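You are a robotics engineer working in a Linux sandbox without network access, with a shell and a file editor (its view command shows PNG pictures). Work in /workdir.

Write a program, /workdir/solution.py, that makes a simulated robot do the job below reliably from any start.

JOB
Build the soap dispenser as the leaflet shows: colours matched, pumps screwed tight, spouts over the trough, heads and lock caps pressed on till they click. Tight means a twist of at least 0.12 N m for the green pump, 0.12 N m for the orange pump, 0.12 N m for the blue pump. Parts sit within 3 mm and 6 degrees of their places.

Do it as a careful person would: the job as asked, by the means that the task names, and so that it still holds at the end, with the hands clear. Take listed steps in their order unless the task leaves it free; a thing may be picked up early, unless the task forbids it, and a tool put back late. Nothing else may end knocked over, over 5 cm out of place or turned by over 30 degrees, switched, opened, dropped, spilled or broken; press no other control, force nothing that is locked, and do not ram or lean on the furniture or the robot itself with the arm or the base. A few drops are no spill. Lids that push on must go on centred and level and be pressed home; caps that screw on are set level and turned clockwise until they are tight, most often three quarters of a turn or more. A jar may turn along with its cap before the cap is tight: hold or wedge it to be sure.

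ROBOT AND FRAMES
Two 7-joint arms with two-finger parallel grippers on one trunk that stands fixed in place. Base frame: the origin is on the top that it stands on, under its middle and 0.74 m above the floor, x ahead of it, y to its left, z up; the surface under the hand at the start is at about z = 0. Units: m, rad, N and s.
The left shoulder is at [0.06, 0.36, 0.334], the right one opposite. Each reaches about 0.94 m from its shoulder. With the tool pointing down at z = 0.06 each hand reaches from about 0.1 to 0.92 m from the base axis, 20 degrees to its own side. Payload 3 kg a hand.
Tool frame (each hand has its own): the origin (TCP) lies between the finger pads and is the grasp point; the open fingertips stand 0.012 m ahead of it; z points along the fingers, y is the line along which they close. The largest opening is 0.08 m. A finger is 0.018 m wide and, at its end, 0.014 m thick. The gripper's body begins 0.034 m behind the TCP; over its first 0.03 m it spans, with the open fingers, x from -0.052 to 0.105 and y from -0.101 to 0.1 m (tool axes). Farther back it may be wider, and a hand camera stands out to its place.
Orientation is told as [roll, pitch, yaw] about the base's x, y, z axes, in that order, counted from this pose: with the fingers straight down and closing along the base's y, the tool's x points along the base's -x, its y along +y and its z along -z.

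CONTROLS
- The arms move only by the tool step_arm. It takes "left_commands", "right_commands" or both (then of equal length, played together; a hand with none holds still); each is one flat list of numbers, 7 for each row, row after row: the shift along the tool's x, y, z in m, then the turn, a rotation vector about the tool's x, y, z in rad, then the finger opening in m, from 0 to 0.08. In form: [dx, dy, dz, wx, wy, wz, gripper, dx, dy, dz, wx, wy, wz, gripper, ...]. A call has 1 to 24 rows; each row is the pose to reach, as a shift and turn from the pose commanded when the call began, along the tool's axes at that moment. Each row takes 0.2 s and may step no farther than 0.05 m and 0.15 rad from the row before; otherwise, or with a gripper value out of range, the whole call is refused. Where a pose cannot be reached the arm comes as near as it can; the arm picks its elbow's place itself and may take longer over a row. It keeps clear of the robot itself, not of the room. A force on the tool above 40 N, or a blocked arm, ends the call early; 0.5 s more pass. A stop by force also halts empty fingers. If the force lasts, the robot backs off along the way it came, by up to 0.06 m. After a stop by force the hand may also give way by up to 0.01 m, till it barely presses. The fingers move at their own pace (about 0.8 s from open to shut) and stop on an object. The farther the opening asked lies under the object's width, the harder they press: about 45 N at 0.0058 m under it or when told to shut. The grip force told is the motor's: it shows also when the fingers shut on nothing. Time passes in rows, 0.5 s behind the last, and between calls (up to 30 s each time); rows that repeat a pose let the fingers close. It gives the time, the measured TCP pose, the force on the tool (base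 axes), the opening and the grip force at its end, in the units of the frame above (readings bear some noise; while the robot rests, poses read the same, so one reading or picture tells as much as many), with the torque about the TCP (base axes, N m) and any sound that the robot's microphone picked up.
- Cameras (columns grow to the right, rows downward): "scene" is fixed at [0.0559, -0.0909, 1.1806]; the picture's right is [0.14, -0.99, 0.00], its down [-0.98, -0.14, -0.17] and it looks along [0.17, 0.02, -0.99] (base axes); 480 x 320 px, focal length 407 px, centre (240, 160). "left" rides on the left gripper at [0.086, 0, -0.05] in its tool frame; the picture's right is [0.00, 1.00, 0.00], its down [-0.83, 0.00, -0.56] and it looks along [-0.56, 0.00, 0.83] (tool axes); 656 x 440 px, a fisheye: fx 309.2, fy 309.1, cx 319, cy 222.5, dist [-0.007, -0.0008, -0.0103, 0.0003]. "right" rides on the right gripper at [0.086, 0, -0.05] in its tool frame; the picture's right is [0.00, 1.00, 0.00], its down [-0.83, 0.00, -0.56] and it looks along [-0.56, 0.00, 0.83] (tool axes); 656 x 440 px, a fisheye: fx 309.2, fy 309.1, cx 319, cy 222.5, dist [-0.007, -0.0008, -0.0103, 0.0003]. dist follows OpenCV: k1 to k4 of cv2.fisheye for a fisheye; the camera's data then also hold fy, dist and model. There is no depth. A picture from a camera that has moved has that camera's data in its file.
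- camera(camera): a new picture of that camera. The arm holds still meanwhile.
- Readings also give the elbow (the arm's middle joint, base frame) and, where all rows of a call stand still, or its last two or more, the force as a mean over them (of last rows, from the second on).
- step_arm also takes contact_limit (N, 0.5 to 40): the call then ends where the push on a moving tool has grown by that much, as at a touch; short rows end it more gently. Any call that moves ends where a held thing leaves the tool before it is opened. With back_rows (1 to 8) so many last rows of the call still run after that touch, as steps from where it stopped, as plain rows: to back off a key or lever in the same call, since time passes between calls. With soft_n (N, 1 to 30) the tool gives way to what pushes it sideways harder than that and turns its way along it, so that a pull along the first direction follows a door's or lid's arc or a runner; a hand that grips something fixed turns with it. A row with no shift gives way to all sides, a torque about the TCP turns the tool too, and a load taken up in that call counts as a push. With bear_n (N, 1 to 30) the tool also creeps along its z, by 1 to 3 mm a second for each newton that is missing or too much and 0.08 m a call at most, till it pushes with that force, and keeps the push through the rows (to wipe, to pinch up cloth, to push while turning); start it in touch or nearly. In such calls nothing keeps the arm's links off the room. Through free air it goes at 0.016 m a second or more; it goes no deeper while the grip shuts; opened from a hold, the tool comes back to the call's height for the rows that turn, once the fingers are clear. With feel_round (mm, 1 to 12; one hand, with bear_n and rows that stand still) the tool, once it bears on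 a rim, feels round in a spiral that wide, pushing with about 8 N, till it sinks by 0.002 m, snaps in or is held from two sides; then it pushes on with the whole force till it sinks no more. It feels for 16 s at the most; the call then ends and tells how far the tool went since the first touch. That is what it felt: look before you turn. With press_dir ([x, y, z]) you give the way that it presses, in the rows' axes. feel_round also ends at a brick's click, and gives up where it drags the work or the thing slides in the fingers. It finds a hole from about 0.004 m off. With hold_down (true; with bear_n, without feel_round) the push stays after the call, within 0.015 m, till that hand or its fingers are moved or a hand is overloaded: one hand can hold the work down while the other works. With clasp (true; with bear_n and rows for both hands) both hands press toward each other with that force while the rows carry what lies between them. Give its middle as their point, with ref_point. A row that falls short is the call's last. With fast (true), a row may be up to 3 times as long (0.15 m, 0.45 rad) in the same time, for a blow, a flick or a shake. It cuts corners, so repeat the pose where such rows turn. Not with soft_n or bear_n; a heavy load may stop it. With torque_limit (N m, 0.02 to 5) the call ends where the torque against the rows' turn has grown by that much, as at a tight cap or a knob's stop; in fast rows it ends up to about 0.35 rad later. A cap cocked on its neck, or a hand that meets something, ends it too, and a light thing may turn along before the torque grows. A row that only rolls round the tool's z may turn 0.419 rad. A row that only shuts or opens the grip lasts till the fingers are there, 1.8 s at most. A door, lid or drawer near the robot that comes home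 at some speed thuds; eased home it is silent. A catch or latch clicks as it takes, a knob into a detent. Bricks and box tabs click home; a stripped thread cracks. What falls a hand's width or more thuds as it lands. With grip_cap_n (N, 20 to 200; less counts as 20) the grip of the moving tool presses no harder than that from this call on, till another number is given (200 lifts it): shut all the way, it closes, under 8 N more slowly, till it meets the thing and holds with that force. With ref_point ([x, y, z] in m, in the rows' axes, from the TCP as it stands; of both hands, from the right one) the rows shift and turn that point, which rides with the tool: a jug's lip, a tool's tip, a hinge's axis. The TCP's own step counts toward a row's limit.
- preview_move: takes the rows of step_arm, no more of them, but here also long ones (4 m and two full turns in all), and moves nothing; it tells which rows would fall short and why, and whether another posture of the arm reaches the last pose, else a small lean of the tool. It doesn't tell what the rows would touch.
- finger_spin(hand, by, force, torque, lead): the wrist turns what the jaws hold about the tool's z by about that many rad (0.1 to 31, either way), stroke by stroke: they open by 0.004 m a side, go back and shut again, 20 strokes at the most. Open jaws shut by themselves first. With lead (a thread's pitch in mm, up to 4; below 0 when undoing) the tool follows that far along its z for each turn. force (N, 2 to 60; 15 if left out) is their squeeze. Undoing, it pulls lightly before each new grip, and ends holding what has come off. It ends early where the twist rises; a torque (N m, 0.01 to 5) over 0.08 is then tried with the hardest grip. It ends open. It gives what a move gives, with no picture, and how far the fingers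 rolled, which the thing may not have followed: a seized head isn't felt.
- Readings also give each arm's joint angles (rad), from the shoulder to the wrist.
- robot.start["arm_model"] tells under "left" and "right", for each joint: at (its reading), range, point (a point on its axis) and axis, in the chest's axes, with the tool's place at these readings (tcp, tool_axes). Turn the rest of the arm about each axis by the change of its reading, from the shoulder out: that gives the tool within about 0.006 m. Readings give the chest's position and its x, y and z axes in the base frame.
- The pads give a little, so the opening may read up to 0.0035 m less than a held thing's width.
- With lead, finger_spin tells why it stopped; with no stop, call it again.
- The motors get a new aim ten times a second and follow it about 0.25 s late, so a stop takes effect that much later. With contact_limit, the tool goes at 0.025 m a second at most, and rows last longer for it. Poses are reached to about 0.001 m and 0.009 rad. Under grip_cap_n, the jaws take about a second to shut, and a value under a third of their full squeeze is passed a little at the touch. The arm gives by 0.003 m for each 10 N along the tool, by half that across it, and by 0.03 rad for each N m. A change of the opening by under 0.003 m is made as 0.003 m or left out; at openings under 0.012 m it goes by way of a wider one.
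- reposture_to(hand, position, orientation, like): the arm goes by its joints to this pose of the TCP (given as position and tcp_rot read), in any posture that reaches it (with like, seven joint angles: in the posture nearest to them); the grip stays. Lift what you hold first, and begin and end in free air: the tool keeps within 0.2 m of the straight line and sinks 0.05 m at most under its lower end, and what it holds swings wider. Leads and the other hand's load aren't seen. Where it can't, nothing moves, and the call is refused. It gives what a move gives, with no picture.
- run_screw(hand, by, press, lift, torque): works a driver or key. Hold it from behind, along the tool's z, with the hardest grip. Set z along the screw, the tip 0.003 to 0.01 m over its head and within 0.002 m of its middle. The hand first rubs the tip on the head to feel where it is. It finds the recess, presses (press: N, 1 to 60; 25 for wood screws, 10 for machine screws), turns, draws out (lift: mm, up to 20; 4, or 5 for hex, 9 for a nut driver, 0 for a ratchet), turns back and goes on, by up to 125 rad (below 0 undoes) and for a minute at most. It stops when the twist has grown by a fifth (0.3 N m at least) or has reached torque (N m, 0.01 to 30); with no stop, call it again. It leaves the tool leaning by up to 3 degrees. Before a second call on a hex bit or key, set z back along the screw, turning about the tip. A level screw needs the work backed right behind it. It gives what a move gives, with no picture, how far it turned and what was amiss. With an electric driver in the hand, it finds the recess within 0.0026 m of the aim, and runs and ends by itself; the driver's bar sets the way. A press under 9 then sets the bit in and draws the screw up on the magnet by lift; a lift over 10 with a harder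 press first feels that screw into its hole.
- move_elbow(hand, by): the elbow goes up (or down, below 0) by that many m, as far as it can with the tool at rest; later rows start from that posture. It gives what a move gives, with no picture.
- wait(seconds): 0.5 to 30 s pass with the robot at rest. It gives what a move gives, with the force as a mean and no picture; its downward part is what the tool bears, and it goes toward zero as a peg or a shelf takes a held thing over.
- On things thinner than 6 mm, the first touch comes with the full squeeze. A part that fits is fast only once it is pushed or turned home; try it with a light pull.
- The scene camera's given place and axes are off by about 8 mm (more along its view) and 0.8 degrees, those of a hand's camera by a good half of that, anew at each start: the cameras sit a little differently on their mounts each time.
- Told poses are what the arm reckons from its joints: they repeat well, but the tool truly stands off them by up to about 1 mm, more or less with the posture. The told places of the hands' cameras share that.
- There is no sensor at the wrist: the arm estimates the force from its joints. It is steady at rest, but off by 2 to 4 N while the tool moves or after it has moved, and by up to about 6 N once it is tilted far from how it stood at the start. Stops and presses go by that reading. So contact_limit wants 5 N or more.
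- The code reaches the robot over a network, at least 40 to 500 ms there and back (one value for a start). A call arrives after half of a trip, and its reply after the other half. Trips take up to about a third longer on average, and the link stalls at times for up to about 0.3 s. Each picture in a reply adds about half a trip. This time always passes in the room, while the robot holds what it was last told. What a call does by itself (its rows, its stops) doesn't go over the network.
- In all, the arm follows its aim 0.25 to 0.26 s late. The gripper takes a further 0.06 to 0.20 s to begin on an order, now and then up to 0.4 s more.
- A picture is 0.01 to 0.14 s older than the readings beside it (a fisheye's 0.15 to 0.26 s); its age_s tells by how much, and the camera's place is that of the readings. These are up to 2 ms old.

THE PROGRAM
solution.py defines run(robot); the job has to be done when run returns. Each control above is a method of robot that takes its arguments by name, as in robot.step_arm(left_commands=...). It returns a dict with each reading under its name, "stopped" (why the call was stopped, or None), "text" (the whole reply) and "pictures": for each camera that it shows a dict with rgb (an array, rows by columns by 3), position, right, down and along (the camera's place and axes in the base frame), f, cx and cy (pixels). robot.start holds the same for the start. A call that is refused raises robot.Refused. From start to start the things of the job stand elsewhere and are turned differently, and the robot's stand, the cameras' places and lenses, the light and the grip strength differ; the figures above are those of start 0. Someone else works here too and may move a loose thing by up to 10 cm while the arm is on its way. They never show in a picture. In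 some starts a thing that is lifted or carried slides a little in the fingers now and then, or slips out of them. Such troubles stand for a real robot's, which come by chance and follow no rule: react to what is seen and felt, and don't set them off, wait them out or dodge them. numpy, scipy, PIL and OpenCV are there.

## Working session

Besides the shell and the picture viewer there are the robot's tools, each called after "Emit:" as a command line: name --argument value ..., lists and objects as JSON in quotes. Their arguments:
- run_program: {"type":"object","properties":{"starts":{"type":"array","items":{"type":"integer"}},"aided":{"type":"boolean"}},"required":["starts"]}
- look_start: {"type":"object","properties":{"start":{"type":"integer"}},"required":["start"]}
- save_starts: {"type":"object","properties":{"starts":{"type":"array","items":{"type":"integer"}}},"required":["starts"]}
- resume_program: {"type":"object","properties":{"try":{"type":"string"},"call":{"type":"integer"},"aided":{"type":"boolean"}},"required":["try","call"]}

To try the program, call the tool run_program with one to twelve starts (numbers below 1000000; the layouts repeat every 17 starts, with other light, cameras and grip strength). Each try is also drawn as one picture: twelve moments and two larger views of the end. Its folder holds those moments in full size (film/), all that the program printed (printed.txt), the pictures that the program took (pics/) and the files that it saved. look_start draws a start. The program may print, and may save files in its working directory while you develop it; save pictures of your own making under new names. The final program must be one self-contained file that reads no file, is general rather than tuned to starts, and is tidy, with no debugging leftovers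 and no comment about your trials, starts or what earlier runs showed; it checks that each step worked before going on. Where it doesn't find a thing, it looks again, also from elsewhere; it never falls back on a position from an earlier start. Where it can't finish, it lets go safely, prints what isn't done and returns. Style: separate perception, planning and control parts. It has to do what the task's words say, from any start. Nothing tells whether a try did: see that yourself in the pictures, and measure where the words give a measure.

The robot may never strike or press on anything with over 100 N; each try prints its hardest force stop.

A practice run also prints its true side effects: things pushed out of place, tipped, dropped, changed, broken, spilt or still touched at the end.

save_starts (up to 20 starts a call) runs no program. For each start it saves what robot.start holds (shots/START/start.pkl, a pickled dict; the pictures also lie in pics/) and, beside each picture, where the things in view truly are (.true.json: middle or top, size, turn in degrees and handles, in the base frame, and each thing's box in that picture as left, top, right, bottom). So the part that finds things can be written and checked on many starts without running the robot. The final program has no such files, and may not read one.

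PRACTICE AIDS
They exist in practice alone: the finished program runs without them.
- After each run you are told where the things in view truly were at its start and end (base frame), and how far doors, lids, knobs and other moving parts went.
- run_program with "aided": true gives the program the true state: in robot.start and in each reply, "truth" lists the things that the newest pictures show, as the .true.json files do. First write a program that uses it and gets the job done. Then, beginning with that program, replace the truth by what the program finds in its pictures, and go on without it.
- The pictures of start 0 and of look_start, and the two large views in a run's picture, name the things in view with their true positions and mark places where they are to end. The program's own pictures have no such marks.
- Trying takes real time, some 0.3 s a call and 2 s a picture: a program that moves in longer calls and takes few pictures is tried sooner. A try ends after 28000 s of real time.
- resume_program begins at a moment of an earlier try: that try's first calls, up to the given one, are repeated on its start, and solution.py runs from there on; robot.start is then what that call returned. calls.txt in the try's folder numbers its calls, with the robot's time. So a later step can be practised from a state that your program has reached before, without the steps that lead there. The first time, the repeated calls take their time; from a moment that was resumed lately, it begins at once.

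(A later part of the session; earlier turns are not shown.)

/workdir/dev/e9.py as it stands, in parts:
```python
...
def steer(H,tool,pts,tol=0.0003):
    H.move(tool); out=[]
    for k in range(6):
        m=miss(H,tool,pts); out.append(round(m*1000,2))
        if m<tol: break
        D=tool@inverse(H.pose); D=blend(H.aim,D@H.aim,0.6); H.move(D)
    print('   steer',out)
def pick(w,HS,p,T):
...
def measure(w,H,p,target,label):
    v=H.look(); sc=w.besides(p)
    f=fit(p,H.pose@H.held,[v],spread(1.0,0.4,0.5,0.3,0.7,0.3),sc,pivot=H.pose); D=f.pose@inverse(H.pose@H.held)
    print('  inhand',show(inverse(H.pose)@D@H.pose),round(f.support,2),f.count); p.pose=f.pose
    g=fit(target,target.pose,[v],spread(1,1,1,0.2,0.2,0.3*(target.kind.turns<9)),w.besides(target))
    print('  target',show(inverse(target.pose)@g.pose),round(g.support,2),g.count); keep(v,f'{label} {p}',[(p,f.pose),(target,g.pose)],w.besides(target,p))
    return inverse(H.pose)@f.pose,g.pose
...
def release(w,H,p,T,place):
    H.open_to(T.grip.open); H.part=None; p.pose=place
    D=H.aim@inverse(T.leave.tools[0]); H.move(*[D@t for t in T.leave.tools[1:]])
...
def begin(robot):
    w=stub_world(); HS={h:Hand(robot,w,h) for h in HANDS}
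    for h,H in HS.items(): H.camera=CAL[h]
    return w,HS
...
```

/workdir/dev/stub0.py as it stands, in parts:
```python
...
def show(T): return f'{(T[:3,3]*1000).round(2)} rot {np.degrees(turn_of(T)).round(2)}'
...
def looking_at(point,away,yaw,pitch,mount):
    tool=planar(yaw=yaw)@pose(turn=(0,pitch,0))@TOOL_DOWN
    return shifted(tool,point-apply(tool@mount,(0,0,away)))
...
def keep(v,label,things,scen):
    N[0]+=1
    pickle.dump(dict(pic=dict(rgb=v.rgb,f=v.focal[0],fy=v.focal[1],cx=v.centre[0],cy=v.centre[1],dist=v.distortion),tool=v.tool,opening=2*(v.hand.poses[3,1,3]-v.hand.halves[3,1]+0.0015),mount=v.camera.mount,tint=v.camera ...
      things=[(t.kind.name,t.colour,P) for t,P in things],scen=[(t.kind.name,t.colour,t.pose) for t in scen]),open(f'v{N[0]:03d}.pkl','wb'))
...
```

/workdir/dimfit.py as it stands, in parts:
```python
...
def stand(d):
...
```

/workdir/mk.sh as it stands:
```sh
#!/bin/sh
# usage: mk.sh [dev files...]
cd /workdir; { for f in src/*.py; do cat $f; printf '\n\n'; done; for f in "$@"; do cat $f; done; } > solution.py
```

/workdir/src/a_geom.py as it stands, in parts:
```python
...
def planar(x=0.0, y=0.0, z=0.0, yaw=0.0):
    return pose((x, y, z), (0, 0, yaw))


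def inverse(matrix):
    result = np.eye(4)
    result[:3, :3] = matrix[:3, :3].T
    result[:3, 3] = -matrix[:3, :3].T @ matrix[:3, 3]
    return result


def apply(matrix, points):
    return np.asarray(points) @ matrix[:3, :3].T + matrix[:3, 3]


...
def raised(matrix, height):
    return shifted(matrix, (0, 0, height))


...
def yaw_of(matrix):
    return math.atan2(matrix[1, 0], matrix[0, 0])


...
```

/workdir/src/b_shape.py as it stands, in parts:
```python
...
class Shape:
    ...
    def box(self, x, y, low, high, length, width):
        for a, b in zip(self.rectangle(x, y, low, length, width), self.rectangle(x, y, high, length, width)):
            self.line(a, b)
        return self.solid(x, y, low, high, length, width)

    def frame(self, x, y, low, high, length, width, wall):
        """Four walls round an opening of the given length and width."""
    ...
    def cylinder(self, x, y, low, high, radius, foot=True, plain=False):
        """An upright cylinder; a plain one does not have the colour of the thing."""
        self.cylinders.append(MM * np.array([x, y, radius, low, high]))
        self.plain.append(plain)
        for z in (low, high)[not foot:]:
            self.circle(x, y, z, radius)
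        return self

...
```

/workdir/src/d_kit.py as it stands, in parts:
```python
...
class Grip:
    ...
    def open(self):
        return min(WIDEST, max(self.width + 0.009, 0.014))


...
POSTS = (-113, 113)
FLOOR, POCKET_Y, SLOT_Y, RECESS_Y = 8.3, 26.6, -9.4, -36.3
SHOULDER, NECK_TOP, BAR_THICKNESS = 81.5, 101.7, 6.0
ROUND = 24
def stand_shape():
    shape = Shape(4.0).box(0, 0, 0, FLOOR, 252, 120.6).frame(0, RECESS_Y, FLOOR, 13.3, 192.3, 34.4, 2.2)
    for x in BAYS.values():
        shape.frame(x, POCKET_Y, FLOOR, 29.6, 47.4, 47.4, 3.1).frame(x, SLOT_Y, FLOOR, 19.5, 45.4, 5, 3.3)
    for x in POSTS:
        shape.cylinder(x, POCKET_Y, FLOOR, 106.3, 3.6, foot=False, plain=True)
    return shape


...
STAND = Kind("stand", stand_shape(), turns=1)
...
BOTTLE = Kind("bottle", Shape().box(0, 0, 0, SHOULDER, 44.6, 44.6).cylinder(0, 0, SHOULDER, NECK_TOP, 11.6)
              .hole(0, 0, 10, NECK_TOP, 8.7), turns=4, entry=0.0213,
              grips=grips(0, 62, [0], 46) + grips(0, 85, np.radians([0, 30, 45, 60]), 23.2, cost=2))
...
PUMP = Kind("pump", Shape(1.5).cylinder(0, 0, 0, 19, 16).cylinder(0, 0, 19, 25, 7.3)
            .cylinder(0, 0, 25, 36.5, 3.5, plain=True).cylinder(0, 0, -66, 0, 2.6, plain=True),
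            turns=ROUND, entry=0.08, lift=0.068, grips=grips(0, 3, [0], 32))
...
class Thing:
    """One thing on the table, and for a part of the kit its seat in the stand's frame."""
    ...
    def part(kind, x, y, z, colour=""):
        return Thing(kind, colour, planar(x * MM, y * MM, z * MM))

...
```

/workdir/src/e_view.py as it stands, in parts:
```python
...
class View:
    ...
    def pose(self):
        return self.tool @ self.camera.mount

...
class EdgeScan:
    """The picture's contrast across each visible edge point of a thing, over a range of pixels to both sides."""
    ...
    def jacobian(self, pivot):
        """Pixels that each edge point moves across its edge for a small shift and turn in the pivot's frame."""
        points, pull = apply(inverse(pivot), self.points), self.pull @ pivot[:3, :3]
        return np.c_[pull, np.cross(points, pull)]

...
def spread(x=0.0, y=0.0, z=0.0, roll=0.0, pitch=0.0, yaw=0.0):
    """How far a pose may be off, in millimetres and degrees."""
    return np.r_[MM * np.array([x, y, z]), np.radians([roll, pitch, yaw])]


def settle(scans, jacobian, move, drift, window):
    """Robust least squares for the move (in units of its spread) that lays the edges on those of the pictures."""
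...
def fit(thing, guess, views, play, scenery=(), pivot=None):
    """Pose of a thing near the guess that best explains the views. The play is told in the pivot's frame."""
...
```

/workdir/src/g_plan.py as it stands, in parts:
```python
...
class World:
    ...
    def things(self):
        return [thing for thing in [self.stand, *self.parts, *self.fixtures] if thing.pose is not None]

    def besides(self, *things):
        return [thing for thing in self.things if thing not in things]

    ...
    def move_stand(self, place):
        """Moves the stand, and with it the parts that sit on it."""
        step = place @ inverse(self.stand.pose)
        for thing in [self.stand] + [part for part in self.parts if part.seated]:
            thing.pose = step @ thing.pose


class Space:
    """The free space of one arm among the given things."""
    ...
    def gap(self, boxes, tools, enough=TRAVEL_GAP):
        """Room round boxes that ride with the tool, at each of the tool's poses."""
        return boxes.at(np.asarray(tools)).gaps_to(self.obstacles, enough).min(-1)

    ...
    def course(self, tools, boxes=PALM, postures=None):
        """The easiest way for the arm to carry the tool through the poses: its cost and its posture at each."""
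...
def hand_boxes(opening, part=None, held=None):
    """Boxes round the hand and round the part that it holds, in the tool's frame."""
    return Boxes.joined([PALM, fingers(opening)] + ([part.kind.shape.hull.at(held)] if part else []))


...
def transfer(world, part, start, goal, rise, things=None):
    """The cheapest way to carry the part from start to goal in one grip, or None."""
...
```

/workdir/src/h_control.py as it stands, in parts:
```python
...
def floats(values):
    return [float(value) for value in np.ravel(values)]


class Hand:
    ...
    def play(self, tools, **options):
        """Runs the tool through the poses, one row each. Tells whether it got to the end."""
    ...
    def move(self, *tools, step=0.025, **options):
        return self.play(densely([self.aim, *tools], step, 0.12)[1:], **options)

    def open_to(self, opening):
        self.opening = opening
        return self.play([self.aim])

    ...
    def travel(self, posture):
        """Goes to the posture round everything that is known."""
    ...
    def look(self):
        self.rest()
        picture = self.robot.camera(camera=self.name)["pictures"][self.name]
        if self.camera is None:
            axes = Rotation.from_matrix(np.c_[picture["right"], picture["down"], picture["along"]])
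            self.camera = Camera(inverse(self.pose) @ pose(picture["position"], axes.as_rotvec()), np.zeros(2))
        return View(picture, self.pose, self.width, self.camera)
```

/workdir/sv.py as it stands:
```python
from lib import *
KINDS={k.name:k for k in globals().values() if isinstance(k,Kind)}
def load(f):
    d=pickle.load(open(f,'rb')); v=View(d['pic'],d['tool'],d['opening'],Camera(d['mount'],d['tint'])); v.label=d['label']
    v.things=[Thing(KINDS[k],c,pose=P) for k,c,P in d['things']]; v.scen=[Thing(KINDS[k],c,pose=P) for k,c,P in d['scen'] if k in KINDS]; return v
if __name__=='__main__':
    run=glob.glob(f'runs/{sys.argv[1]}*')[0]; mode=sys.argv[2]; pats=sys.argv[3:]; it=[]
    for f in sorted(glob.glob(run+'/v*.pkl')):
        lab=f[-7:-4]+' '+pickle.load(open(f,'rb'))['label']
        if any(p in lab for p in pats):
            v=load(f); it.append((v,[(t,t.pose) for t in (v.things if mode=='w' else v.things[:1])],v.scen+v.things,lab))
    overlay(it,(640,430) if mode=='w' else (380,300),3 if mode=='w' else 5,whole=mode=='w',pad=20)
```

View /workdir/runs/012_start0/film.png

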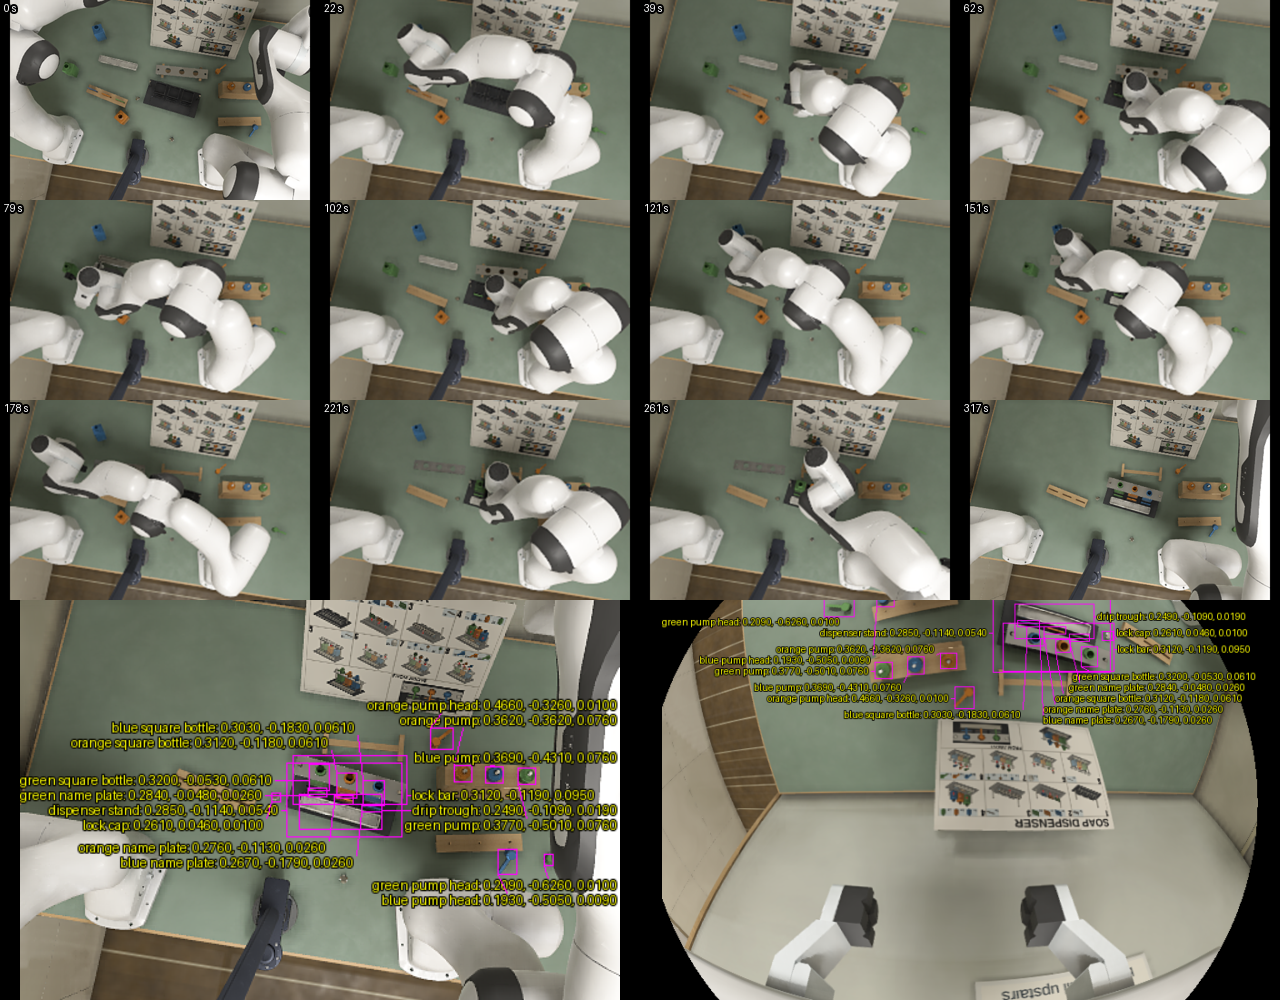

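```bash
cd /workdir && head -30 runs/011_start0/printed.txt | cut -c1-200; tail -5 runs/012_start0/calls.txt; grep -v "reposture_to\|step_arm$\|camera\|wait" runs/012_start0/calls.txt | head; cat dimfit.py | head -60
```

```text
calib left 12 [ 286.48 -114.74   -0.05] rot [ -0.12   0.07 -97.49] 0.8792742498255408 [  4.43  -0.42 -10.16] rot [-0.28  0.3  -0.2 ]
    [-0.24  0.12 -0.08] rot [0.1  0.07 0.04] 0.81
    [ 0.12 -0.12  0.13] rot [-0.1   0.07 -0.04] 0.96
    [-0.06  0.12 -0.39] rot [ 0.17 -0.01  0.05] 0.87
    [-0.19  0.23 -0.03] rot [-0.01  0.07 -0.02] 0.95
    [ 0.03 -0.25  0.23] rot [-0.04  0.11 -0.05] 0.81
    [ 0.1   0.13 -0.11] rot [ 0.05 -0.1   0.01] 0.96
    [ 0.19  0.25 -0.05] rot [ 0.2  -0.    0.06] 0.74
    [-0.07  0.15 -0.01] rot [ 0.05 -0.13  0.07] 0.94
    [ 0.16 -0.18  0.08] rot [-0.28  0.08  0.02] 0.92
    [ 0.23 -0.07 -0.14] rot [ 0.02 -0.12 -0.02] 0.96
    [-0.15  0.08 -0.55] rot [-0.05 -0.1  -0.09] 0.86
    [0.02 0.03 0.27] rot [ 0.07 -0.02 -0.02] 0.96
calib right 8 [ 286.47 -114.36    0.15] rot [ -0.16   0.03 -97.91] 0.8552322163433275 [0.7  0.65 1.75] rot [-0.47  0.37  0.45]
    [-0.09  0.06  0.19] rot [-0.06  0.01  0.04] 0.93
    [ 0.   -0.09  0.13] rot [-0.03  0.01 -0.05] 0.95
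    [-0.19 -0.12 -0.21] rot [-0.07  0.02 -0.1 ] 0.75
    [-0.01  0.12 -0.18] rot [ 0.04  0.02 -0.02] 0.95
    [ 0.02  0.23 -0.14] rot [ 0.32 -0.11  0.09] 0.71
    [ 0.06 -0.01  0.07] rot [-0.2   0.06  0.01] 0.87
    [ 0.18  0.01 -0.39] rot [ 0.04 -0.09 -0.14] 0.79
    [0.07 0.02 0.18] rot [ 0.02 -0.04  0.06] 0.96
[0.4 0.4 0.1 0.  0.  5. ]
move [-0.2 -0.   0.3 -0.1  0.6 -0.8]
rest [-0.2 -0.2  0.1  0.9 -1.4 -0.9]
  fix [-0.2 -0.2  0.1  0.9 -1.4 -0.9] [ 0.2 -1.7  2.6]
  fix [ 0.6  0.   0.1  0.9 -1.4 -0.9] [ 0.1 -1.4  2.5]
  fix [-0.2  0.6  0.   0.9  0.6 -0.8] [-0.4 -2.   2.6]
  fix [-0.  -0.5  0.1  0.9 -1.4 -0.9] [-0.3 -1.9  2. ]
  down [ 0.3 -0.5 -0.3 -0.1  0.6 -0.8]
258 312.5 s wait
259 312.6 s camera
260 313.5 s reposture_to
261 315.2 s reposture_to
262 317.0 s reposture_to
# dev tool: fit pose, mount error and dimensions with plain gradient edges
import pickle,numpy as np,cv2
exec(open('src/a_geom.py').read()); exec(open('dev/b_shape_old.py').read())
np.set_printoptions(precision=4,suppress=True,linewidth=170)
class V:
    def __init__(s,run,n,hand):
        d=pickle.load(open(f'{run}/{n}.pkl','rb')); p=d['pic']; s.p=p; s.name=n; s.hand=hand; s.truth=d.get('truth')
        T=np.eye(4); T[:3,:3]=Rotation.from_matrix(np.c_[p['right'],p['down'],p['along']]).as_matrix(); T[:3,3]=p['position']; s.told=T
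        s.tool=np.eye(4); s.tool[:3,3],s.tool[:3,:3]=d['pose']
        s.img=cv2.GaussianBlur(np.sqrt(p['rgb'].astype(np.float32)+4)*16,(0,0),0.6)
    def cam(s,m): return s.told@pose(m[:3],m[3:6])
    def proj(s,C):
        p=s.p; r=np.hypot(C[:,0],C[:,1])+1e-12; th=np.arctan2(r,C[:,2]); k=p['dist']; t2=th*th
        td=th*(1+t2*(k[0]+t2*(k[1]+t2*(k[2]+t2*k[3]))))
        return np.c_[p['f']*td*C[:,0]/r+p['cx'],p['fy']*td*C[:,1]/r+p['cy']]
FING=Shape()
for sg in(-1,1):
    FING.solid(0,sg*0.047,-0.012,0.016,0.026,0.024,0); FING.solid(0,sg*0.058,-0.04,-0.006,0.03,0.036,0)
FING.solid(0,0,-0.08,-0.031,0.05,0.22,0)
def measure(v,shape,T,m,R,polar=True):
    cam=v.cam(m); A=inverse(cam)@T; eye=inverse(A)[:3,3]
    P,Tn=shape.edges(eye); ray=P-eye; dist=np.linalg.norm(ray,axis=1); ray/=dist[:,None]
    side=unit(np.cross(ray,Tn)); e=1.0/309
    da,ua,ma=shape.cast(eye,ray+side*e); db,ub,mb=shape.cast(eye,ray-side*e)
    vis=(np.minimum(da,db)>dist-0.004)&(np.minimum(np.abs(da-dist),np.abs(db-dist))<0.006)
    with np.errstate(invalid='ignore'): vis&=(ua!=ub)|(np.abs(da-db)>0.004)|(ma!=mb)
    B=inverse(v.tool)@T; vis&=np.isinf(FING.cast(apply(B,eye),ray@B[:3,:3].T)[0])
    uv=v.proj(apply(A,P)); tt=unit(v.proj(apply(A,P+Tn*1e-4))-uv); n=np.c_[-tt[:,1],tt[:,0]]
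    n*=np.sign(np.sum((v.proj(apply(A,P+side*1e-4))-uv)*n,1))[:,None]
    vis&=(np.hypot(uv[:,0]-319,uv[:,1]-222)<315)&(uv[:,1]>4)&(uv[:,1]<435)&(np.linalg.norm(np.cross(ray,Tn),axis=1)>0.25)
    s=np.arange(-R-1,R+1.01,0.5); prof=0
    for o in(-1.5,0,1.5):
        q=uv[:,None]+s[None,:,None]*n[:,None]+o*tt[:,None]
        prof=prof+cv2.remap(v.img,q[...,0].astype('f'),q[...,1].astype('f'),1)/3
    g=prof[:,2:]-prof[:,:-2]; s=s[1:-1]; mag=np.linalg.norm(g,axis=2)
    sil=np.isinf(da)|np.isinf(db)
    if polar:
        want=np.where(sil,0,np.where(ua!=ub,ua-ub,np.sign(db-da)*ua))
        mag=np.where((want!=0)[:,None],np.maximum(0,g.sum(2)*want[:,None])/1.73,mag)
    pk=(mag[:,1:-1]>=mag[:,2:])&(mag[:,1:-1]>mag[:,:-2]); sc=pk*np.minimum(mag[:,1:-1],15+0.2*mag[:,1:-1])*np.exp(-0.5*(s[1:-1]/(0.7*R))**2)
    k=sc.argmax(1)+1; i=np.arange(len(k)); a,b,c=mag[i,k-1],mag[i,k],mag[i,k+1]
    off=s[k]+0.25*(a-c)/np.minimum(a-2*b+c,-1e-6); ok=vis&(sc.max(1)>0)&(b>2.0)
    return dict(v=v,ok=ok,vis=vis,eye=eye,n=n[ok],tg=(uv+off[:,None]*n)[ok],w=np.minimum(b[ok]/8,1),uv=uv)
def fit(make,dims,free,T,views,mounts,dof,cal,Rs,polar=True,prior=3e-3):
    dims=dict(dims); base=make(dims)
    def mk(d):
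        sh=make(d); return sh
    for R in Rs:
        sh=make(dims); ms=[measure(v,sh,T,mounts[v.hand],R,polar) for v in views]
        hs=sorted({v.hand for v in views}) if cal else []
        def res(sh,T,mo): return np.concatenate([np.sum((m['v'].proj(apply(inverse(m['v'].cam(mo[m['v'].hand]))@T,sh.edges(m['eye'])[0][m['ok']]))-m['tg'])*m['n'],1) for m in ms])
        r=res(sh,T,mounts); J=[]; h=1e-6
        for k in dof: d=np.zeros(6); d[k]=h; J.append((res(sh,T@pose(d[:3],d[3:]),mounts)-r)/h)
        for hd in hs:
            for k in range(6): mo={a:b.copy() for a,b in mounts.items()}; mo[hd][k]+=h; J.append((res(sh,T,mo)-r)/h)
        for k in free:
            for hh in (h,-h):
                try: J.append((res(make({**dims,k:dims[k]+hh*1000}),T,mounts)-r)/hh); break
                except IndexError: pass
        J=np.array(J).T; w0=np.concatenate([m['w'] for m in ms]); x=np.zeros(J.shape[1])
```

```bash
cd /workdir && python sv.py 012 w "near green name" "near trough" "near orange bottle" "done blue bottle" "036" "035"
```

```text
(no output)
```

View /workdir/pics/a.png

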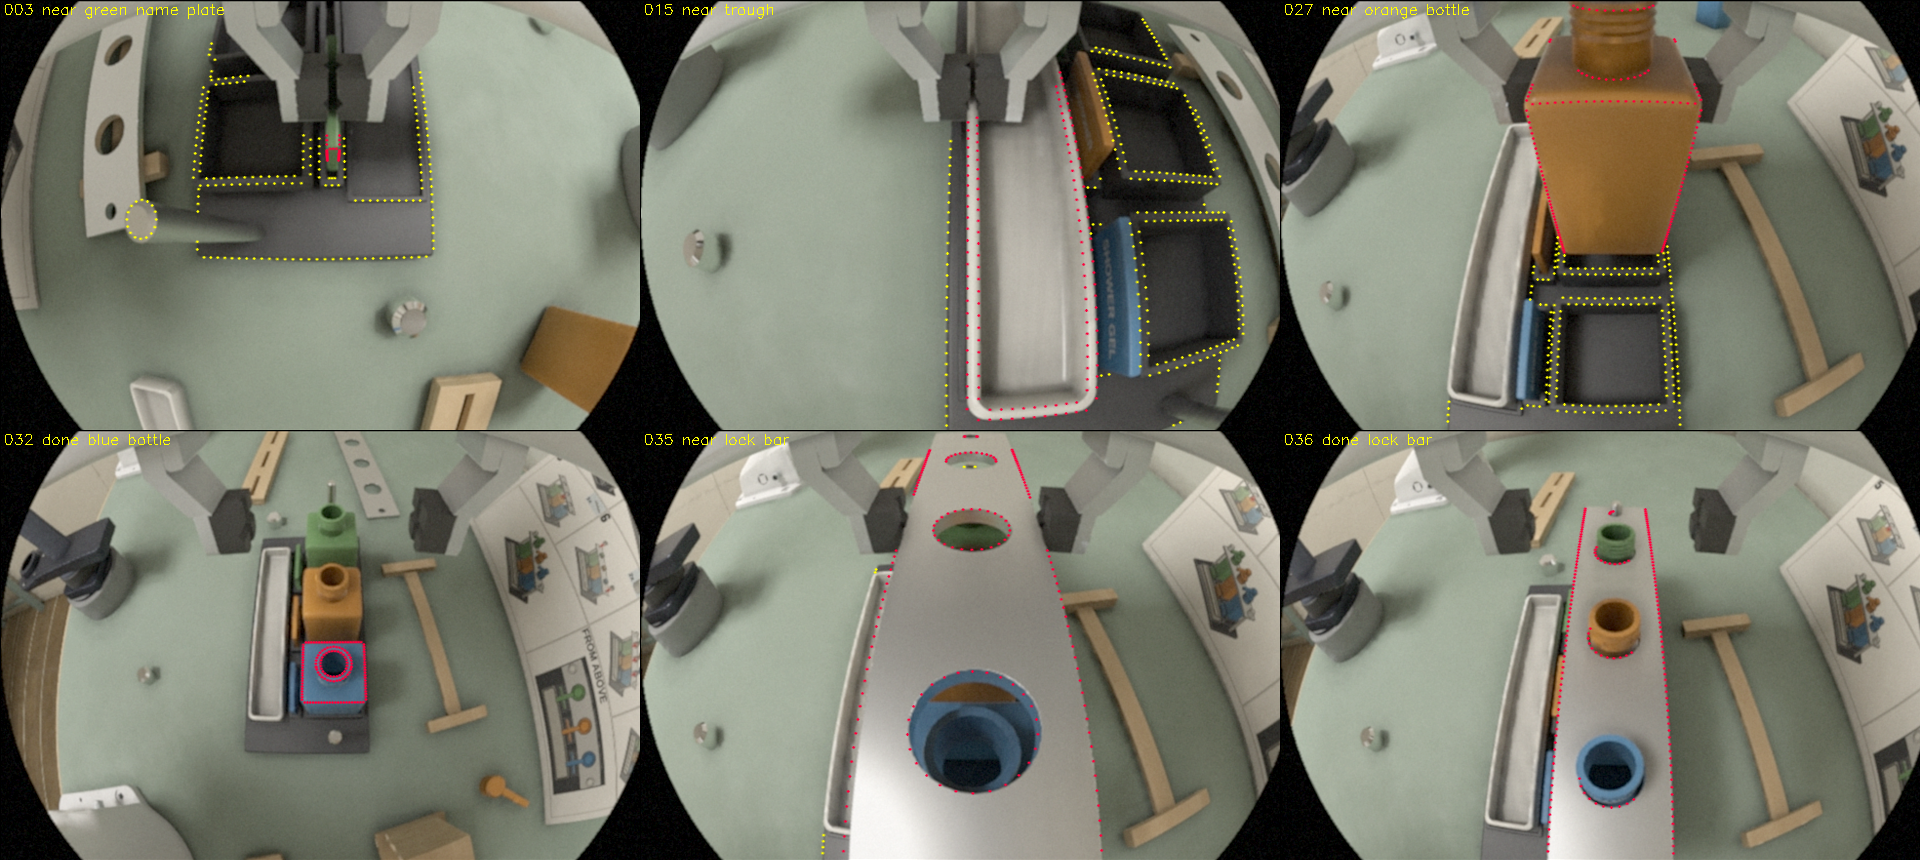

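```bash
cd /workdir && cat > t7.py <<'E'
from sv import *
vs=[load(f) for f in sorted(glob.glob('runs/011_start0/v*.pkl'))]
for name,V in (('left',vs[:12]),('right',vs[12:])):
    P=V[0].things[0].pose; P=planar(0.2865,-0.1146,0,np.radians(-97.5 if name=='left' else -97.9)); st=Thing(STAND,pose=P)
    scans=[EdgeScan(st,P,v,v.scen,4) for v in V]
    pts=np.vstack([apply(inverse(P),s.points) for s in scans]); pull=np.vstack([s.pull@P[:3,:3] for s in scans])
    J=np.vstack([np.c_[s.jacobian(P)[:,[0,1,3,4,5]],-s.jacobian(s.view.pose)] for s in scans])
    lv=[0,8.3,13.3,19.5,29.6,106.3]
    Z=np.array([pull[:,2]*(np.abs(pts[:,2]*1000-l)<0.01) for l in lv]).T
    base=(np.abs(pts[:,2]*1000)<0.01)|(np.abs(pts[:,2]*1000-8.3)<0.01)
    ex=np.c_[pull[:,0]*np.sign(pts[:,0])*base,pull[:,1]*np.sign(pts[:,1])*base,pull[:,0]*pts[:,0]*~base/0.1,pull[:,1]*pts[:,1]*~base/0.1]
    J=np.c_[J,Z,ex]*0.003; m=np.zeros(J.shape[1])
    for w in(2,1.5,1.1,1.1): m,ag=settle(scans,J,m,np.zeros(len(m)),w)
    print(name,ag.mean(),(m*3).round(2)[:5],(m*3).round(2)[5:11],'\n levels',np.array(lv)+(m*3)[11:17],(m*3)[17:].round(2),[(np.abs(Z[:,k])>0).sum() for k in range(6)])
E
python t7.py; python - <<'E'
import json,glob
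for f in glob.glob('/workdir/shots/0/pics/*scene*.true.json'):
    for t in json.load(open(f))['things']: print(t)
E
```

```text
left 0.8897175815433572 [ 0.15  0.01 -0.74 -0.79  0.29] [ 0.09 -0.41 -1.41 -1.44 -0.19 -0.01] 
 levels [  3.3145   8.6106  13.6648  19.2258  29.3638 106.0743] [0.59 0.19 0.61 0.7 ] [np.int64(179), np.int64(2007), np.int64(869), np.int64(1978), np.int64(3600), np.int64(322)]
right 0.8466832625567433 [-0.23 -0.02  0.34 -1.33  0.11] [ 0.1  -0.32 -2.05 -1.22 -0.31 -0.25] 
 levels [  1.7022   8.5033  14.1493  19.2976  29.5063 106.7237] [0.97 0.49 0.84 0.89] [np.int64(125), np.int64(1403), np.int64(684), np.int64(1266), np.int64(2400), np.int64(224)]
{'name': 'dispenser stand', 'centre': [0.287, -0.115, 0.054], 'size': [0.252, 0.121, 0.107], 'yaw': -98.0, 'tilt': 0, 'foot_top_z': [0.0, 0.107], 'box': [213, 127, 306, 189]}
{'name': 'green square bottle', 'centre': [0.342, 0.374, 0.051], 'size': [0.046, 0.046, 0.102], 'yaw': -97.0, 'tilt': 0, 'foot_top_z': [0.0, 0.102], 'box': [83, 99, 111, 124]}
{'name': 'green name plate', 'centre': [0.235, 0.123, 0.022], 'size': [0.044, 0.004, 0.032], 'yaw': -103.0, 'tilt': 0, 'foot_top_z': [0.006, 0.038], 'box': [168, 157, 184, 166]}
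{'name': 'orange square bottle', 'centre': [0.157, 0.097, 0.051], 'size': [0.046, 0.046, 0.102], 'yaw': 57.0, 'tilt': 0, 'foot_top_z': [0.0, 0.102], 'box': [166, 176, 192, 200]}
{'name': 'orange name plate', 'centre': [0.251, 0.191, 0.022], 'size': [0.044, 0.004, 0.032], 'yaw': -103.0, 'tilt': 0, 'foot_top_z': [0.006, 0.038], 'box': [146, 149, 162, 157]}
{'name': 'blue square bottle', 'centre': [0.544, 0.278, 0.051], 'size': [0.046, 0.046, 0.102], 'yaw': 27.0, 'tilt': 0, 'foot_top_z': [0.0, 0.102], 'box': [131, 38, 155, 66]}
{'name': 'blue name plate', 'centre': [0.267, 0.259, 0.022], 'size': [0.044, 0.004, 0.032], 'yaw': -103.0, 'tilt': 0, 'foot_top_z': [0.006, 0.038], 'box': [124, 140, 141, 148]}
{'name': 'lock bar', 'centre': [0.42, -0.141, 0.015], 'size': [0.248, 0.046, 0.006], 'yaw': -87.0, 'tilt': 0, 'foot_top_z': [0.012, 0.018], 'box': [233, 104, 317, 127]}
{'name': 'drip trough', 'centre': [0.419, 0.169, 0.009], 'size': [0.19, 0.032, 0.017], 'yaw': -95.0, 'tilt': 0, 'foot_top_z': [0.0, 0.017], 'box': [141, 88, 204, 113]}
{'name': 'green pump', 'centre': [0.377, -0.501, 0.076], 'size': [0.032, 0.032, 0.103], 'yaw': -84.0, 'tilt': 0, 'foot_top_z': [0.024, 0.127]}
{'name': 'green pump head', 'centre': [0.209, -0.626, 0.01], 'size': [0.023, 0.064, 0.02], 'yaw': -15.0, 'tilt': 0, 'foot_top_z': [0.0, 0.02]}
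{'name': 'orange pump', 'centre': [0.362, -0.362, 0.076], 'size': [0.032, 0.032, 0.103], 'yaw': -84.0, 'tilt': 0, 'foot_top_z': [0.024, 0.127], 'box': [347, 132, 361, 145]}
{'name': 'orange pump head', 'centre': [0.466, -0.326, 0.01], 'size': [0.023, 0.064, 0.02], 'yaw': 48.0, 'tilt': 0, 'foot_top_z': [0.0, 0.02], 'box': [328, 102, 346, 119]}
{'name': 'blue pump', 'centre': [0.369, -0.431, 0.076], 'size': [0.032, 0.032, 0.103], 'yaw': -84.0, 'tilt': 0, 'foot_top_z': [0.024, 0.127], 'box': [372, 133, 386, 146]}
{'name': 'blue pump head', 'centre': [0.193, -0.505, 0.009], 'size': [0.023, 0.064, 0.02], 'yaw': -110.0, 'tilt': 22, 'foot_top_z': [-0.013, 0.031], 'box': [382, 199, 397, 219]}
{'name': 'lock cap', 'centre': [0.261, 0.046, 0.01], 'size': [0.019, 0.019, 0.019], 'yaw': 110.0, 'tilt': 0, 'foot_top_z': [0.0, 0.019], 'box': [201, 154, 208, 161]}
```

```bash
cd /workdir && python - <<'E'
import re
s=open('src/d_kit.py').read()
s=s.replace("FLOOR, POCKET_Y, SLOT_Y, RECESS_Y = 8.3, 26.6, -9.4, -36.3","DECK, FLOOR, POCKET_Y, SLOT_Y, RECESS_Y = 8.5, 9.7, 26.8, -9.5, -36.6")
s=s.replace("SHOULDER, NECK_TOP, BAR_THICKNESS = 81.5, 101.7, 6.0","SHOULDER, NECK_TOP, BAR_THICKNESS = 81.8, 101.8, 6.0")
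s=s.replace("box(0, 0, 0, FLOOR, 252, 120.6).frame(0, RECESS_Y, FLOOR, 13.3, 192.3, 34.4, 2.2)","box(0, 0, 0, DECK, 253, 121.2).frame(0, RECESS_Y, DECK, 13.9, 193.2, 34.6, 2.2)")
s=s.replace("shape.frame(x, POCKET_Y, FLOOR, 29.6, 47.4, 47.4, 3.1).frame(x, SLOT_Y, FLOOR, 19.5, 45.4, 5, 3.3)","shape.frame(x, POCKET_Y, DECK, 29.6, 47.6, 47.6, 3.1).frame(x, SLOT_Y, DECK, 19.5, 45.5, 5, 3.3)")
s=s.replace("shape.cylinder(x, POCKET_Y, FLOOR, 106.3,","shape.cylinder(x, POCKET_Y, DECK, 106.6,")
open('src/d_kit.py','w').write(s)
E
cat > dev/e10.py <<'E'
def brief(H):
    keys=('clock','sound','stop','went','spin','turn','click','mean force','torque','fingers')
    return ' | '.join(l for l in H.text.split('\n') if not l.startswith(('left' if H.name=='right' else 'right','chest')) and not any(k in l for k in('joint','elbow','_position','tcp_rot','contact_force')))
def state(w,n):
    for p in w.parts[:n]: p.pose=w.stand.pose@p.seat; p.seated=True
def refit(w,H,label):
    v=H.look(); g=fit(w.stand,w.stand.pose,[v],spread(2,2,1,0.2,0.2,1),w.besides(w.stand)); print('  stand',show(g.pose),round(g.support,2),g.count)
    if g.count>60: w.move_stand(planar(*g.pose[:2,3],0,yaw_of(g.pose)))
    L=[]
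    for p in w.parts[4:]:
        if p.seated:
            f=fit(p,p.pose,[v],spread(1,1,2,0.5,0.5,0.5*(p.kind.turns<9)),w.besides(p)); L.append((p,f.pose))
            print('    ',p,show(inverse(w.stand.pose@p.seat)@f.pose),round(f.support,2),f.count)
    keep(v,label,[(w.stand,g.pose)]+L,w.things)
def overview(w,H,label,yaws=(0,90,180,270)):
    S=Space(w,H.name,w.things); c=apply(w.stand.pose,(0,0,0.07)); best=[]
    for yaw in yaws:
        T=looking_at(c,0.22,np.radians(yaw)+yaw_of(w.stand.pose),0.45,H.camera.mount); k=S.course([T])
        if k and S.gap(hand_boxes(0.08),[T])[0]>0.02: best.append((k[0],k[1][-1]))
    H.open_to(0.08); H.travel(min(best,key=lambda b:b[0])[1]); refit(w,H,label)
def hover(w,H,p,T,target):
    H.travel(T.leave.posture); rel=inverse(target.pose)@T.leave.place
    held,tp=measure(w,H,p,target,'hover'); tool=tp@rel@inverse(held); H.held=held
    return tp@rel,tool
def rel(H,g): return show(inverse(g)@H.pose@H.held)
def snap(w,HS,p,target):
    goal=w.stand.pose@p.seat; T=transfer(w,p,p.pose,goal,p.kind.entry); print('==',p,T.hand,round(T.grip.cost,2))
    H=pick(w,HS,p,T); g,tool=hover(w,H,p,T,target)
    steer(H,raised(tool,p.kind.entry+0.004),H.held[None,:3,3])
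    ok=H.move(raised(H.aim,-p.kind.entry-0.008),step=0.004,contact_limit=6); print('  touch',ok,rel(H,g),brief(H))
    for n in (8,15,22,30):
        H.play([H.aim]*5,bear_n=n,press_dir=floats(-H.aim[2,:3])); print('  bear',n,rel(H,g),brief(H)); H.aim=H.pose
    release(w,H,p,T,g); p.seated=True; return H
def run(robot):
    w,HS=begin(robot); w.stand.pose=planar(0.285,-0.114,0,np.radians(-97)); state(w,8); R=HS['right']
    overview(w,R,'over')
    for p in w.parts[8:10]: H=snap(w,HS,p,w.parts[7])
    overview(w,H,'over')
    p=w.part(PUMP,'orange'); b=w.part(BOTTLE,'orange')
    goal=w.stand.pose@p.seat; T=transfer(w,p,p.pose,goal,p.kind.entry); print('==',p,T.hand,round(T.grip.cost,2))
    H=pick(w,HS,p,T); g,tool=hover(w,H,p,T,b)
    steer(H,raised(tool,p.kind.entry+0.004),H.held[None,:3,3])
    H.move(raised(tool,0.03),step=0.01,contact_limit=6); print(brief(H)); held,tp=measure(w,H,p,b,'near')
    steer(H,raised(tool,0.02),H.held[None,:3,3])
    ok=H.move(raised(H.aim,-0.025),step=0.004,contact_limit=6); print('  touch',ok,rel(H,g),brief(H))
E
./mk.sh dev/stub0.py dev/e9.py dev/e10.py
```

```text
(no output)
```

Emit:
resume_program --try "012_start0" --call 262

```text
start 0: the program ran to its end; ended at 425 s after 79 calls; force stops 2, the hardest at 40 N; side effects: ds pump orange is still touched; picture: runs/013_start0/film.png
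truly, at the start (base frame, m): dispenser stand middle [0.287, -0.115, 0.054], turned -98.0 degrees; green square bottle middle [0.342, 0.374, 0.051], turned -97.0 degrees; green name plate middle [0.235, 0.123, 0.022], turned -103.0 degrees; orange square bottle middle [0.157, 0.097, 0.051], turned 57.0 degrees; orange name plate middle [0.251, 0.191, 0.022], turned -103.0 degrees; blue square bottle middle [0.544, 0.278, 0.051], turned 27.0 degrees; blue name plate middle [0.267, 0.259, 0.022], turned -103.0 degrees; lock bar middle [0.42, -0.141, 0.015], turned -87.0 degrees; drip trough middle [0.419, 0.169, 0.009], turned -95.0 degrees; green pump middle [0.377, -0.501, 0.076], turned -84.0 degrees; green pump head middle [0.209, -0.626, 0.01], turned -15.0 degrees; orange pump middle [0.362, -0.362, 0.076], turned -84.0 degrees; orange pump head middle [0.466, -0.326, 0.01], turned 48.0 degrees; blue pump middle [0.369, -0.431, 0.076], turned -84.0 degrees; blue pump head middle [0.193, -0.505, 0.009], turned -110.0 degrees; lock cap middle [0.261, 0.046, 0.01], turned 110.0 degrees
truly, at the end (base frame, m): dispenser stand middle [0.285, -0.114, 0.054], turned -97.0 degrees; green square bottle middle [0.32, -0.053, 0.061], turned -97.0 degrees; orange square bottle middle [0.312, -0.118, 0.061], turned -8.0 degrees; orange name plate middle [0.276, -0.113, 0.026], turned -97.0 degrees; blue square bottle middle [0.303, -0.183, 0.061], turned -97.0 degrees; blue name plate middle [0.267, -0.179, 0.026], turned 83.0 degrees; lock bar middle [0.312, -0.119, 0.095], turned -97.0 degrees; drip trough middle [0.249, -0.109, 0.019], turned -97.0 degrees; green pump middle [0.377, -0.501, 0.076], turned -84.0 degrees; orange pump middle [0.312, -0.118, 0.092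], turned -16.0 degrees; orange pump head middle [0.466, -0.326, 0.01], turned 48.0 degrees; blue pump middle [0.369, -0.431, 0.076], turned -84.0 degrees; lock cap middle [0.326, -0.006, 0.108], turned 89.0 degrees; lock cap middle [0.297, -0.23, 0.108], turned -131.0 degrees; bar rest middle [0.42, -0.141, 0.006], turned -87.0 degrees; dispenser leaflet middle [0.625, -0.181, 0.133], turned -91.0 degrees
06 -0.11] clock: 377.7 | right_mean force: [-0.88, 0.48, 6.49] | right_torque: [0.21, -0.03, -0.09] | right_gripper_width: 0.0178 | right_gripper_force: 44.9 | stops so far: 2, the hardest at 40 N
  bear 15 [0.43 0.97 0.46] rot [ 0.18 -0.06 -0.05] clock: 379.3 | right_mean force: [-1.17, 2.91, 6.13] | right_torque: [0.16, -0.07, -0.09] | right_gripper_width: 0.0178 | right_gripper_force: 44.8 | stops so far: 2, the hardest at 40 N
  bear 22 [ 0.58  1.2  -0.84] rot [ 0.18  0.11 -0.05] clock: 380.9 | right_mean force: [-5.02, 1.28, 20.63] | right_torque: [0.05, 0.06, 0.0] | right_gripper_width: 0.0178 | right_gripper_force: 45.1 | heard: snap | stops so far: 2, the hardest at 40 N
  bear 30 [ 0.71  1.16 -1.04] rot [ 0.18 -0.01 -0.05] clock: 382.5 | right_mean force: [-7.95, -0.32, 29.43] | right_torque: [0.05, -0.01, 0.03] | right_gripper_width: 0.0178 | right_gripper_force: 45.0 | stops so far: 2, the hardest at 40 N
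  stand [ 285.19 -114.05   -0.78] rot [  0.11  -0.19 -97.49] 0.84 233
     green bottle [-0.3  -0.05  0.12] rot [ 0.02 -0.16  0.  ] 0.59 69
     orange bottle [-0.12  0.21 -0.03] rot [-0.1  -0.06 -0.  ] 0.57 63
     blue bottle [ 0.02  0.03 -0.36] rot [-0.02  0.02  0.  ] 0.59 63
     lock bar [ 1.68 -0.43  3.25] rot [ 0.2  -0.34  0.4 ] 0.91 301
     lock cap [ 0.43 -0.46  2.77] rot [ -0.14   0.29 165.31] 0.86 141
     lock cap [0.24 0.31 1.14] rot [  0.11  -0.04 120.47] 0.85 123
== orange pump right 0.39
  pre [-0.14  0.84  0.  ] rot [0. 0. 0.] 0.85 162
  grip True 0.0307 [0.8 0.6 1.5] [-0.1  -0.33 -0.31] rot [ 0.03 -0.1  -0.12]
  lifted None 0.0307 [1.5 0.8 0.9]
  inhand [-0.52  0.19  0.01] rot [-0.27 -0.49 -0.07] 0.65 215
  target [-0.11 -0.01 -0.05] rot [ 0.   -0.01 -0.  ] 0.51 71
   steer [np.float64(0.21)]
clock: 416.4 | right_torque: [0.07, 0.15, 0.01] | right_gripper_width: 0.0307 | right_gripper_force: 45.3 | stops so far: 2, the hardest at 40 N
  inhand [-0.06 -0.02  0.02] rot [0.04 0.03 0.01] 0.58 158
  target [ 0.07 -1.33 -0.17] rot [ 0.08  0.01 -0.  ] 0.16 45
   steer [np.float64(0.42), np.float64(0.58), np.float64(0.38), np.float64(0.45), np.float64(0.38), np.float64(0.31)]
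  touch False [0.13 0.43 7.59] rot [-0.22 -0.2   0.25] clock: 425.1 | right_torque: [0.35, 0.25, 0.02] | right_gripper_width: 0.0307 | right_gripper_force: 45.1 | stops so far: 2, the hardest at 40 N | stopped in row 5 (right hand): the force on the tool changed by as much as was asked; the commanded pose now lies on the row's line, as far along as the tool got
```

```bash
cd /workdir && cut -c1-330 runs/013_start0/printed.txt | sed 's/right_//g; s/| stops so far: 2, the hardest at 40 N//' | head -42; python sv.py 013 w over "hover lock" "hover orange" "near orange"
```

```text
  stand [ 285.05 -114.04   -1.18] rot [ -0.03  -0.14 -97.58] 0.78 285
     green bottle [-0.21  0.04 -0.37] rot [-0.03 -0.16  0.  ] 0.62 69
     orange bottle [0.03 0.25 0.08] rot [-0.11  0.01  0.  ] 0.54 63
     blue bottle [ 0.12  0.   -0.4 ] rot [-0.01  0.07 -0.  ] 0.62 63
     lock bar [-0.01 -0.31  2.11] rot [ 0.21 -0.52  0.32] 0.83 307
== lock cap right 0.39
  pre [ 1.    0.43 -0.05] rot [0. 0. 0.] 0.6 123
  grip True 0.0176 [ 0.7 -1.1  1.5] [ 0.22 -0.03  0.34] rot [-0.11  0.01 -0.01]
  lifted None 0.0176 [ 0.2 -0.2  1.9]
  inhand [-1.05  0.13 -0.23] rot [-0.02  0.59 -0.01] 0.67 64
  target [ 1.17 -1.05  2.43] rot [-0.02 -0.01  0.31] 0.78 169
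   steer [np.float64(0.03)]
  touch False [0.21 0.52 7.04] rot [ 0.13  0.18 -0.26] clock: 340.1 | torque: [0.09, 0.06, 0.12] | gripper_width: 0.0176 | gripper_force: 45.3  | stopped in row 4 (right hand): the force on the tool changed by as much as was asked; the commanded pose now lies on the row's l
  bear 8 [0.6  0.42 7.04] rot [ 0.01  0.07 -0.23] clock: 341.7 | mean force: [-0.98, -2.62, 7.79] | torque: [0.09, 0.06, 0.1] | gripper_width: 0.0176 | gripper_force: 45.2 
  bear 15 [ 1.83 -0.61  3.14] rot [ 0.01 -0.1  -0.23] clock: 343.3 | mean force: [-1.26, -0.83, 9.92] | torque: [0.23, 0.08, 0.08] | gripper_width: 0.0176 | gripper_force: 44.9 
  bear 22 [ 2.65 -0.4  -0.95] rot [ 0.01 -0.22 -0.23] clock: 344.9 | mean force: [-0.44, -0.1, 16.52] | torque: [0.05, 0.05, 0.06] | gripper_width: 0.0176 | gripper_force: 44.9 
  bear 30 [ 3.02 -0.7  -3.65] rot [ 0.01 -0.33 -0.29] clock: 346.5 | mean force: [-1.21, -3.46, 27.49] | torque: [0.21, 0.12, 0.08] | gripper_width: 0.0174 | gripper_force: 44.7 | heard: snap 
== lock cap right 0.79
  pre [0.2  0.51 0.08] rot [0. 0. 0.] 0.81 98
  grip True 0.0178 [ 1.6 -0.8  2. ] [ 0.06 -0.95  0.11] rot [-0.05  0.02  0.09]
  lifted None 0.0178 [ 0.9 -0.1  0. ]
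  inhand [-0.58  0.07  0.06] rot [0.   0.67 0.  ] 0.6 82
  target [ 0.77 -0.12  1.31] rot [ 0.06 -0.    0.47] 0.77 253
   steer [np.float64(0.22)]
  touch False [0.27 0.26 7.66] rot [ 0.13 -0.12 -0.14] clock: 376.1 | torque: [0.14, -0.02, -0.02] | gripper_width: 0.0178 | gripper_force: 44.9  | stopped in row 4 (right hand): the force on the tool changed by as much as was asked; the commanded pose now lies on the row's
  bear 8 [0.58 0.82 7.36] rot [ 0.28 -0.06 -0.11] clock: 377.7 | mean force: [-0.88, 0.48, 6.49] | torque: [0.21, -0.03, -0.09] | gripper_width: 0.0178 | gripper_force: 44.9 
  bear 15 [0.43 0.97 0.46] rot [ 0.18 -0.06 -0.05] clock: 379.3 | mean force: [-1.17, 2.91, 6.13] | torque: [0.16, -0.07, -0.09] | gripper_width: 0.0178 | gripper_force: 44.8 
  bear 22 [ 0.58  1.2  -0.84] rot [ 0.18  0.11 -0.05] clock: 380.9 | mean force: [-5.02, 1.28, 20.63] | torque: [0.05, 0.06, 0.0] | gripper_width: 0.0178 | gripper_force: 45.1 | heard: snap 
  bear 30 [ 0.71  1.16 -1.04] rot [ 0.18 -0.01 -0.05] clock: 382.5 | mean force: [-7.95, -0.32, 29.43] | torque: [0.05, -0.01, 0.03] | gripper_width: 0.0178 | gripper_force: 45.0 
  stand [ 285.19 -114.05   -0.78] rot [  0.11  -0.19 -97.49] 0.84 233
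     green bottle [-0.3  -0.05  0.12] rot [ 0.02 -0.16  0.  ] 0.59 69
     orange bottle [-0.12  0.21 -0.03] rot [-0.1  -0.06 -0.  ] 0.57 63
     blue bottle [ 0.02  0.03 -0.36] rot [-0.02  0.02  0.  ] 0.59 63
     lock bar [ 1.68 -0.43  3.25] rot [ 0.2  -0.34  0.4 ] 0.91 301
     lock cap [ 0.43 -0.46  2.77] rot [ -0.14   0.29 165.31] 0.86 141
     lock cap [0.24 0.31 1.14] rot [  0.11  -0.04 120.47] 0.85 123
== orange pump right 0.39
  pre [-0.14  0.84  0.  ] rot [0. 0. 0.] 0.85 162
  grip True 0.0307 [0.8 0.6 1.5] [-0.1  -0.33 -0.31] rot [ 0.03 -0.1  -0.12]
  lifted None 0.0307 [1.5 0.8 0.9]
  inhand [-0.52  0.19  0.01] rot [-0.27 -0.49 -0.07] 0.65 215
  target [-0.11 -0.01 -0.05] rot [ 0.   -0.01 -0.  ] 0.51 71
```

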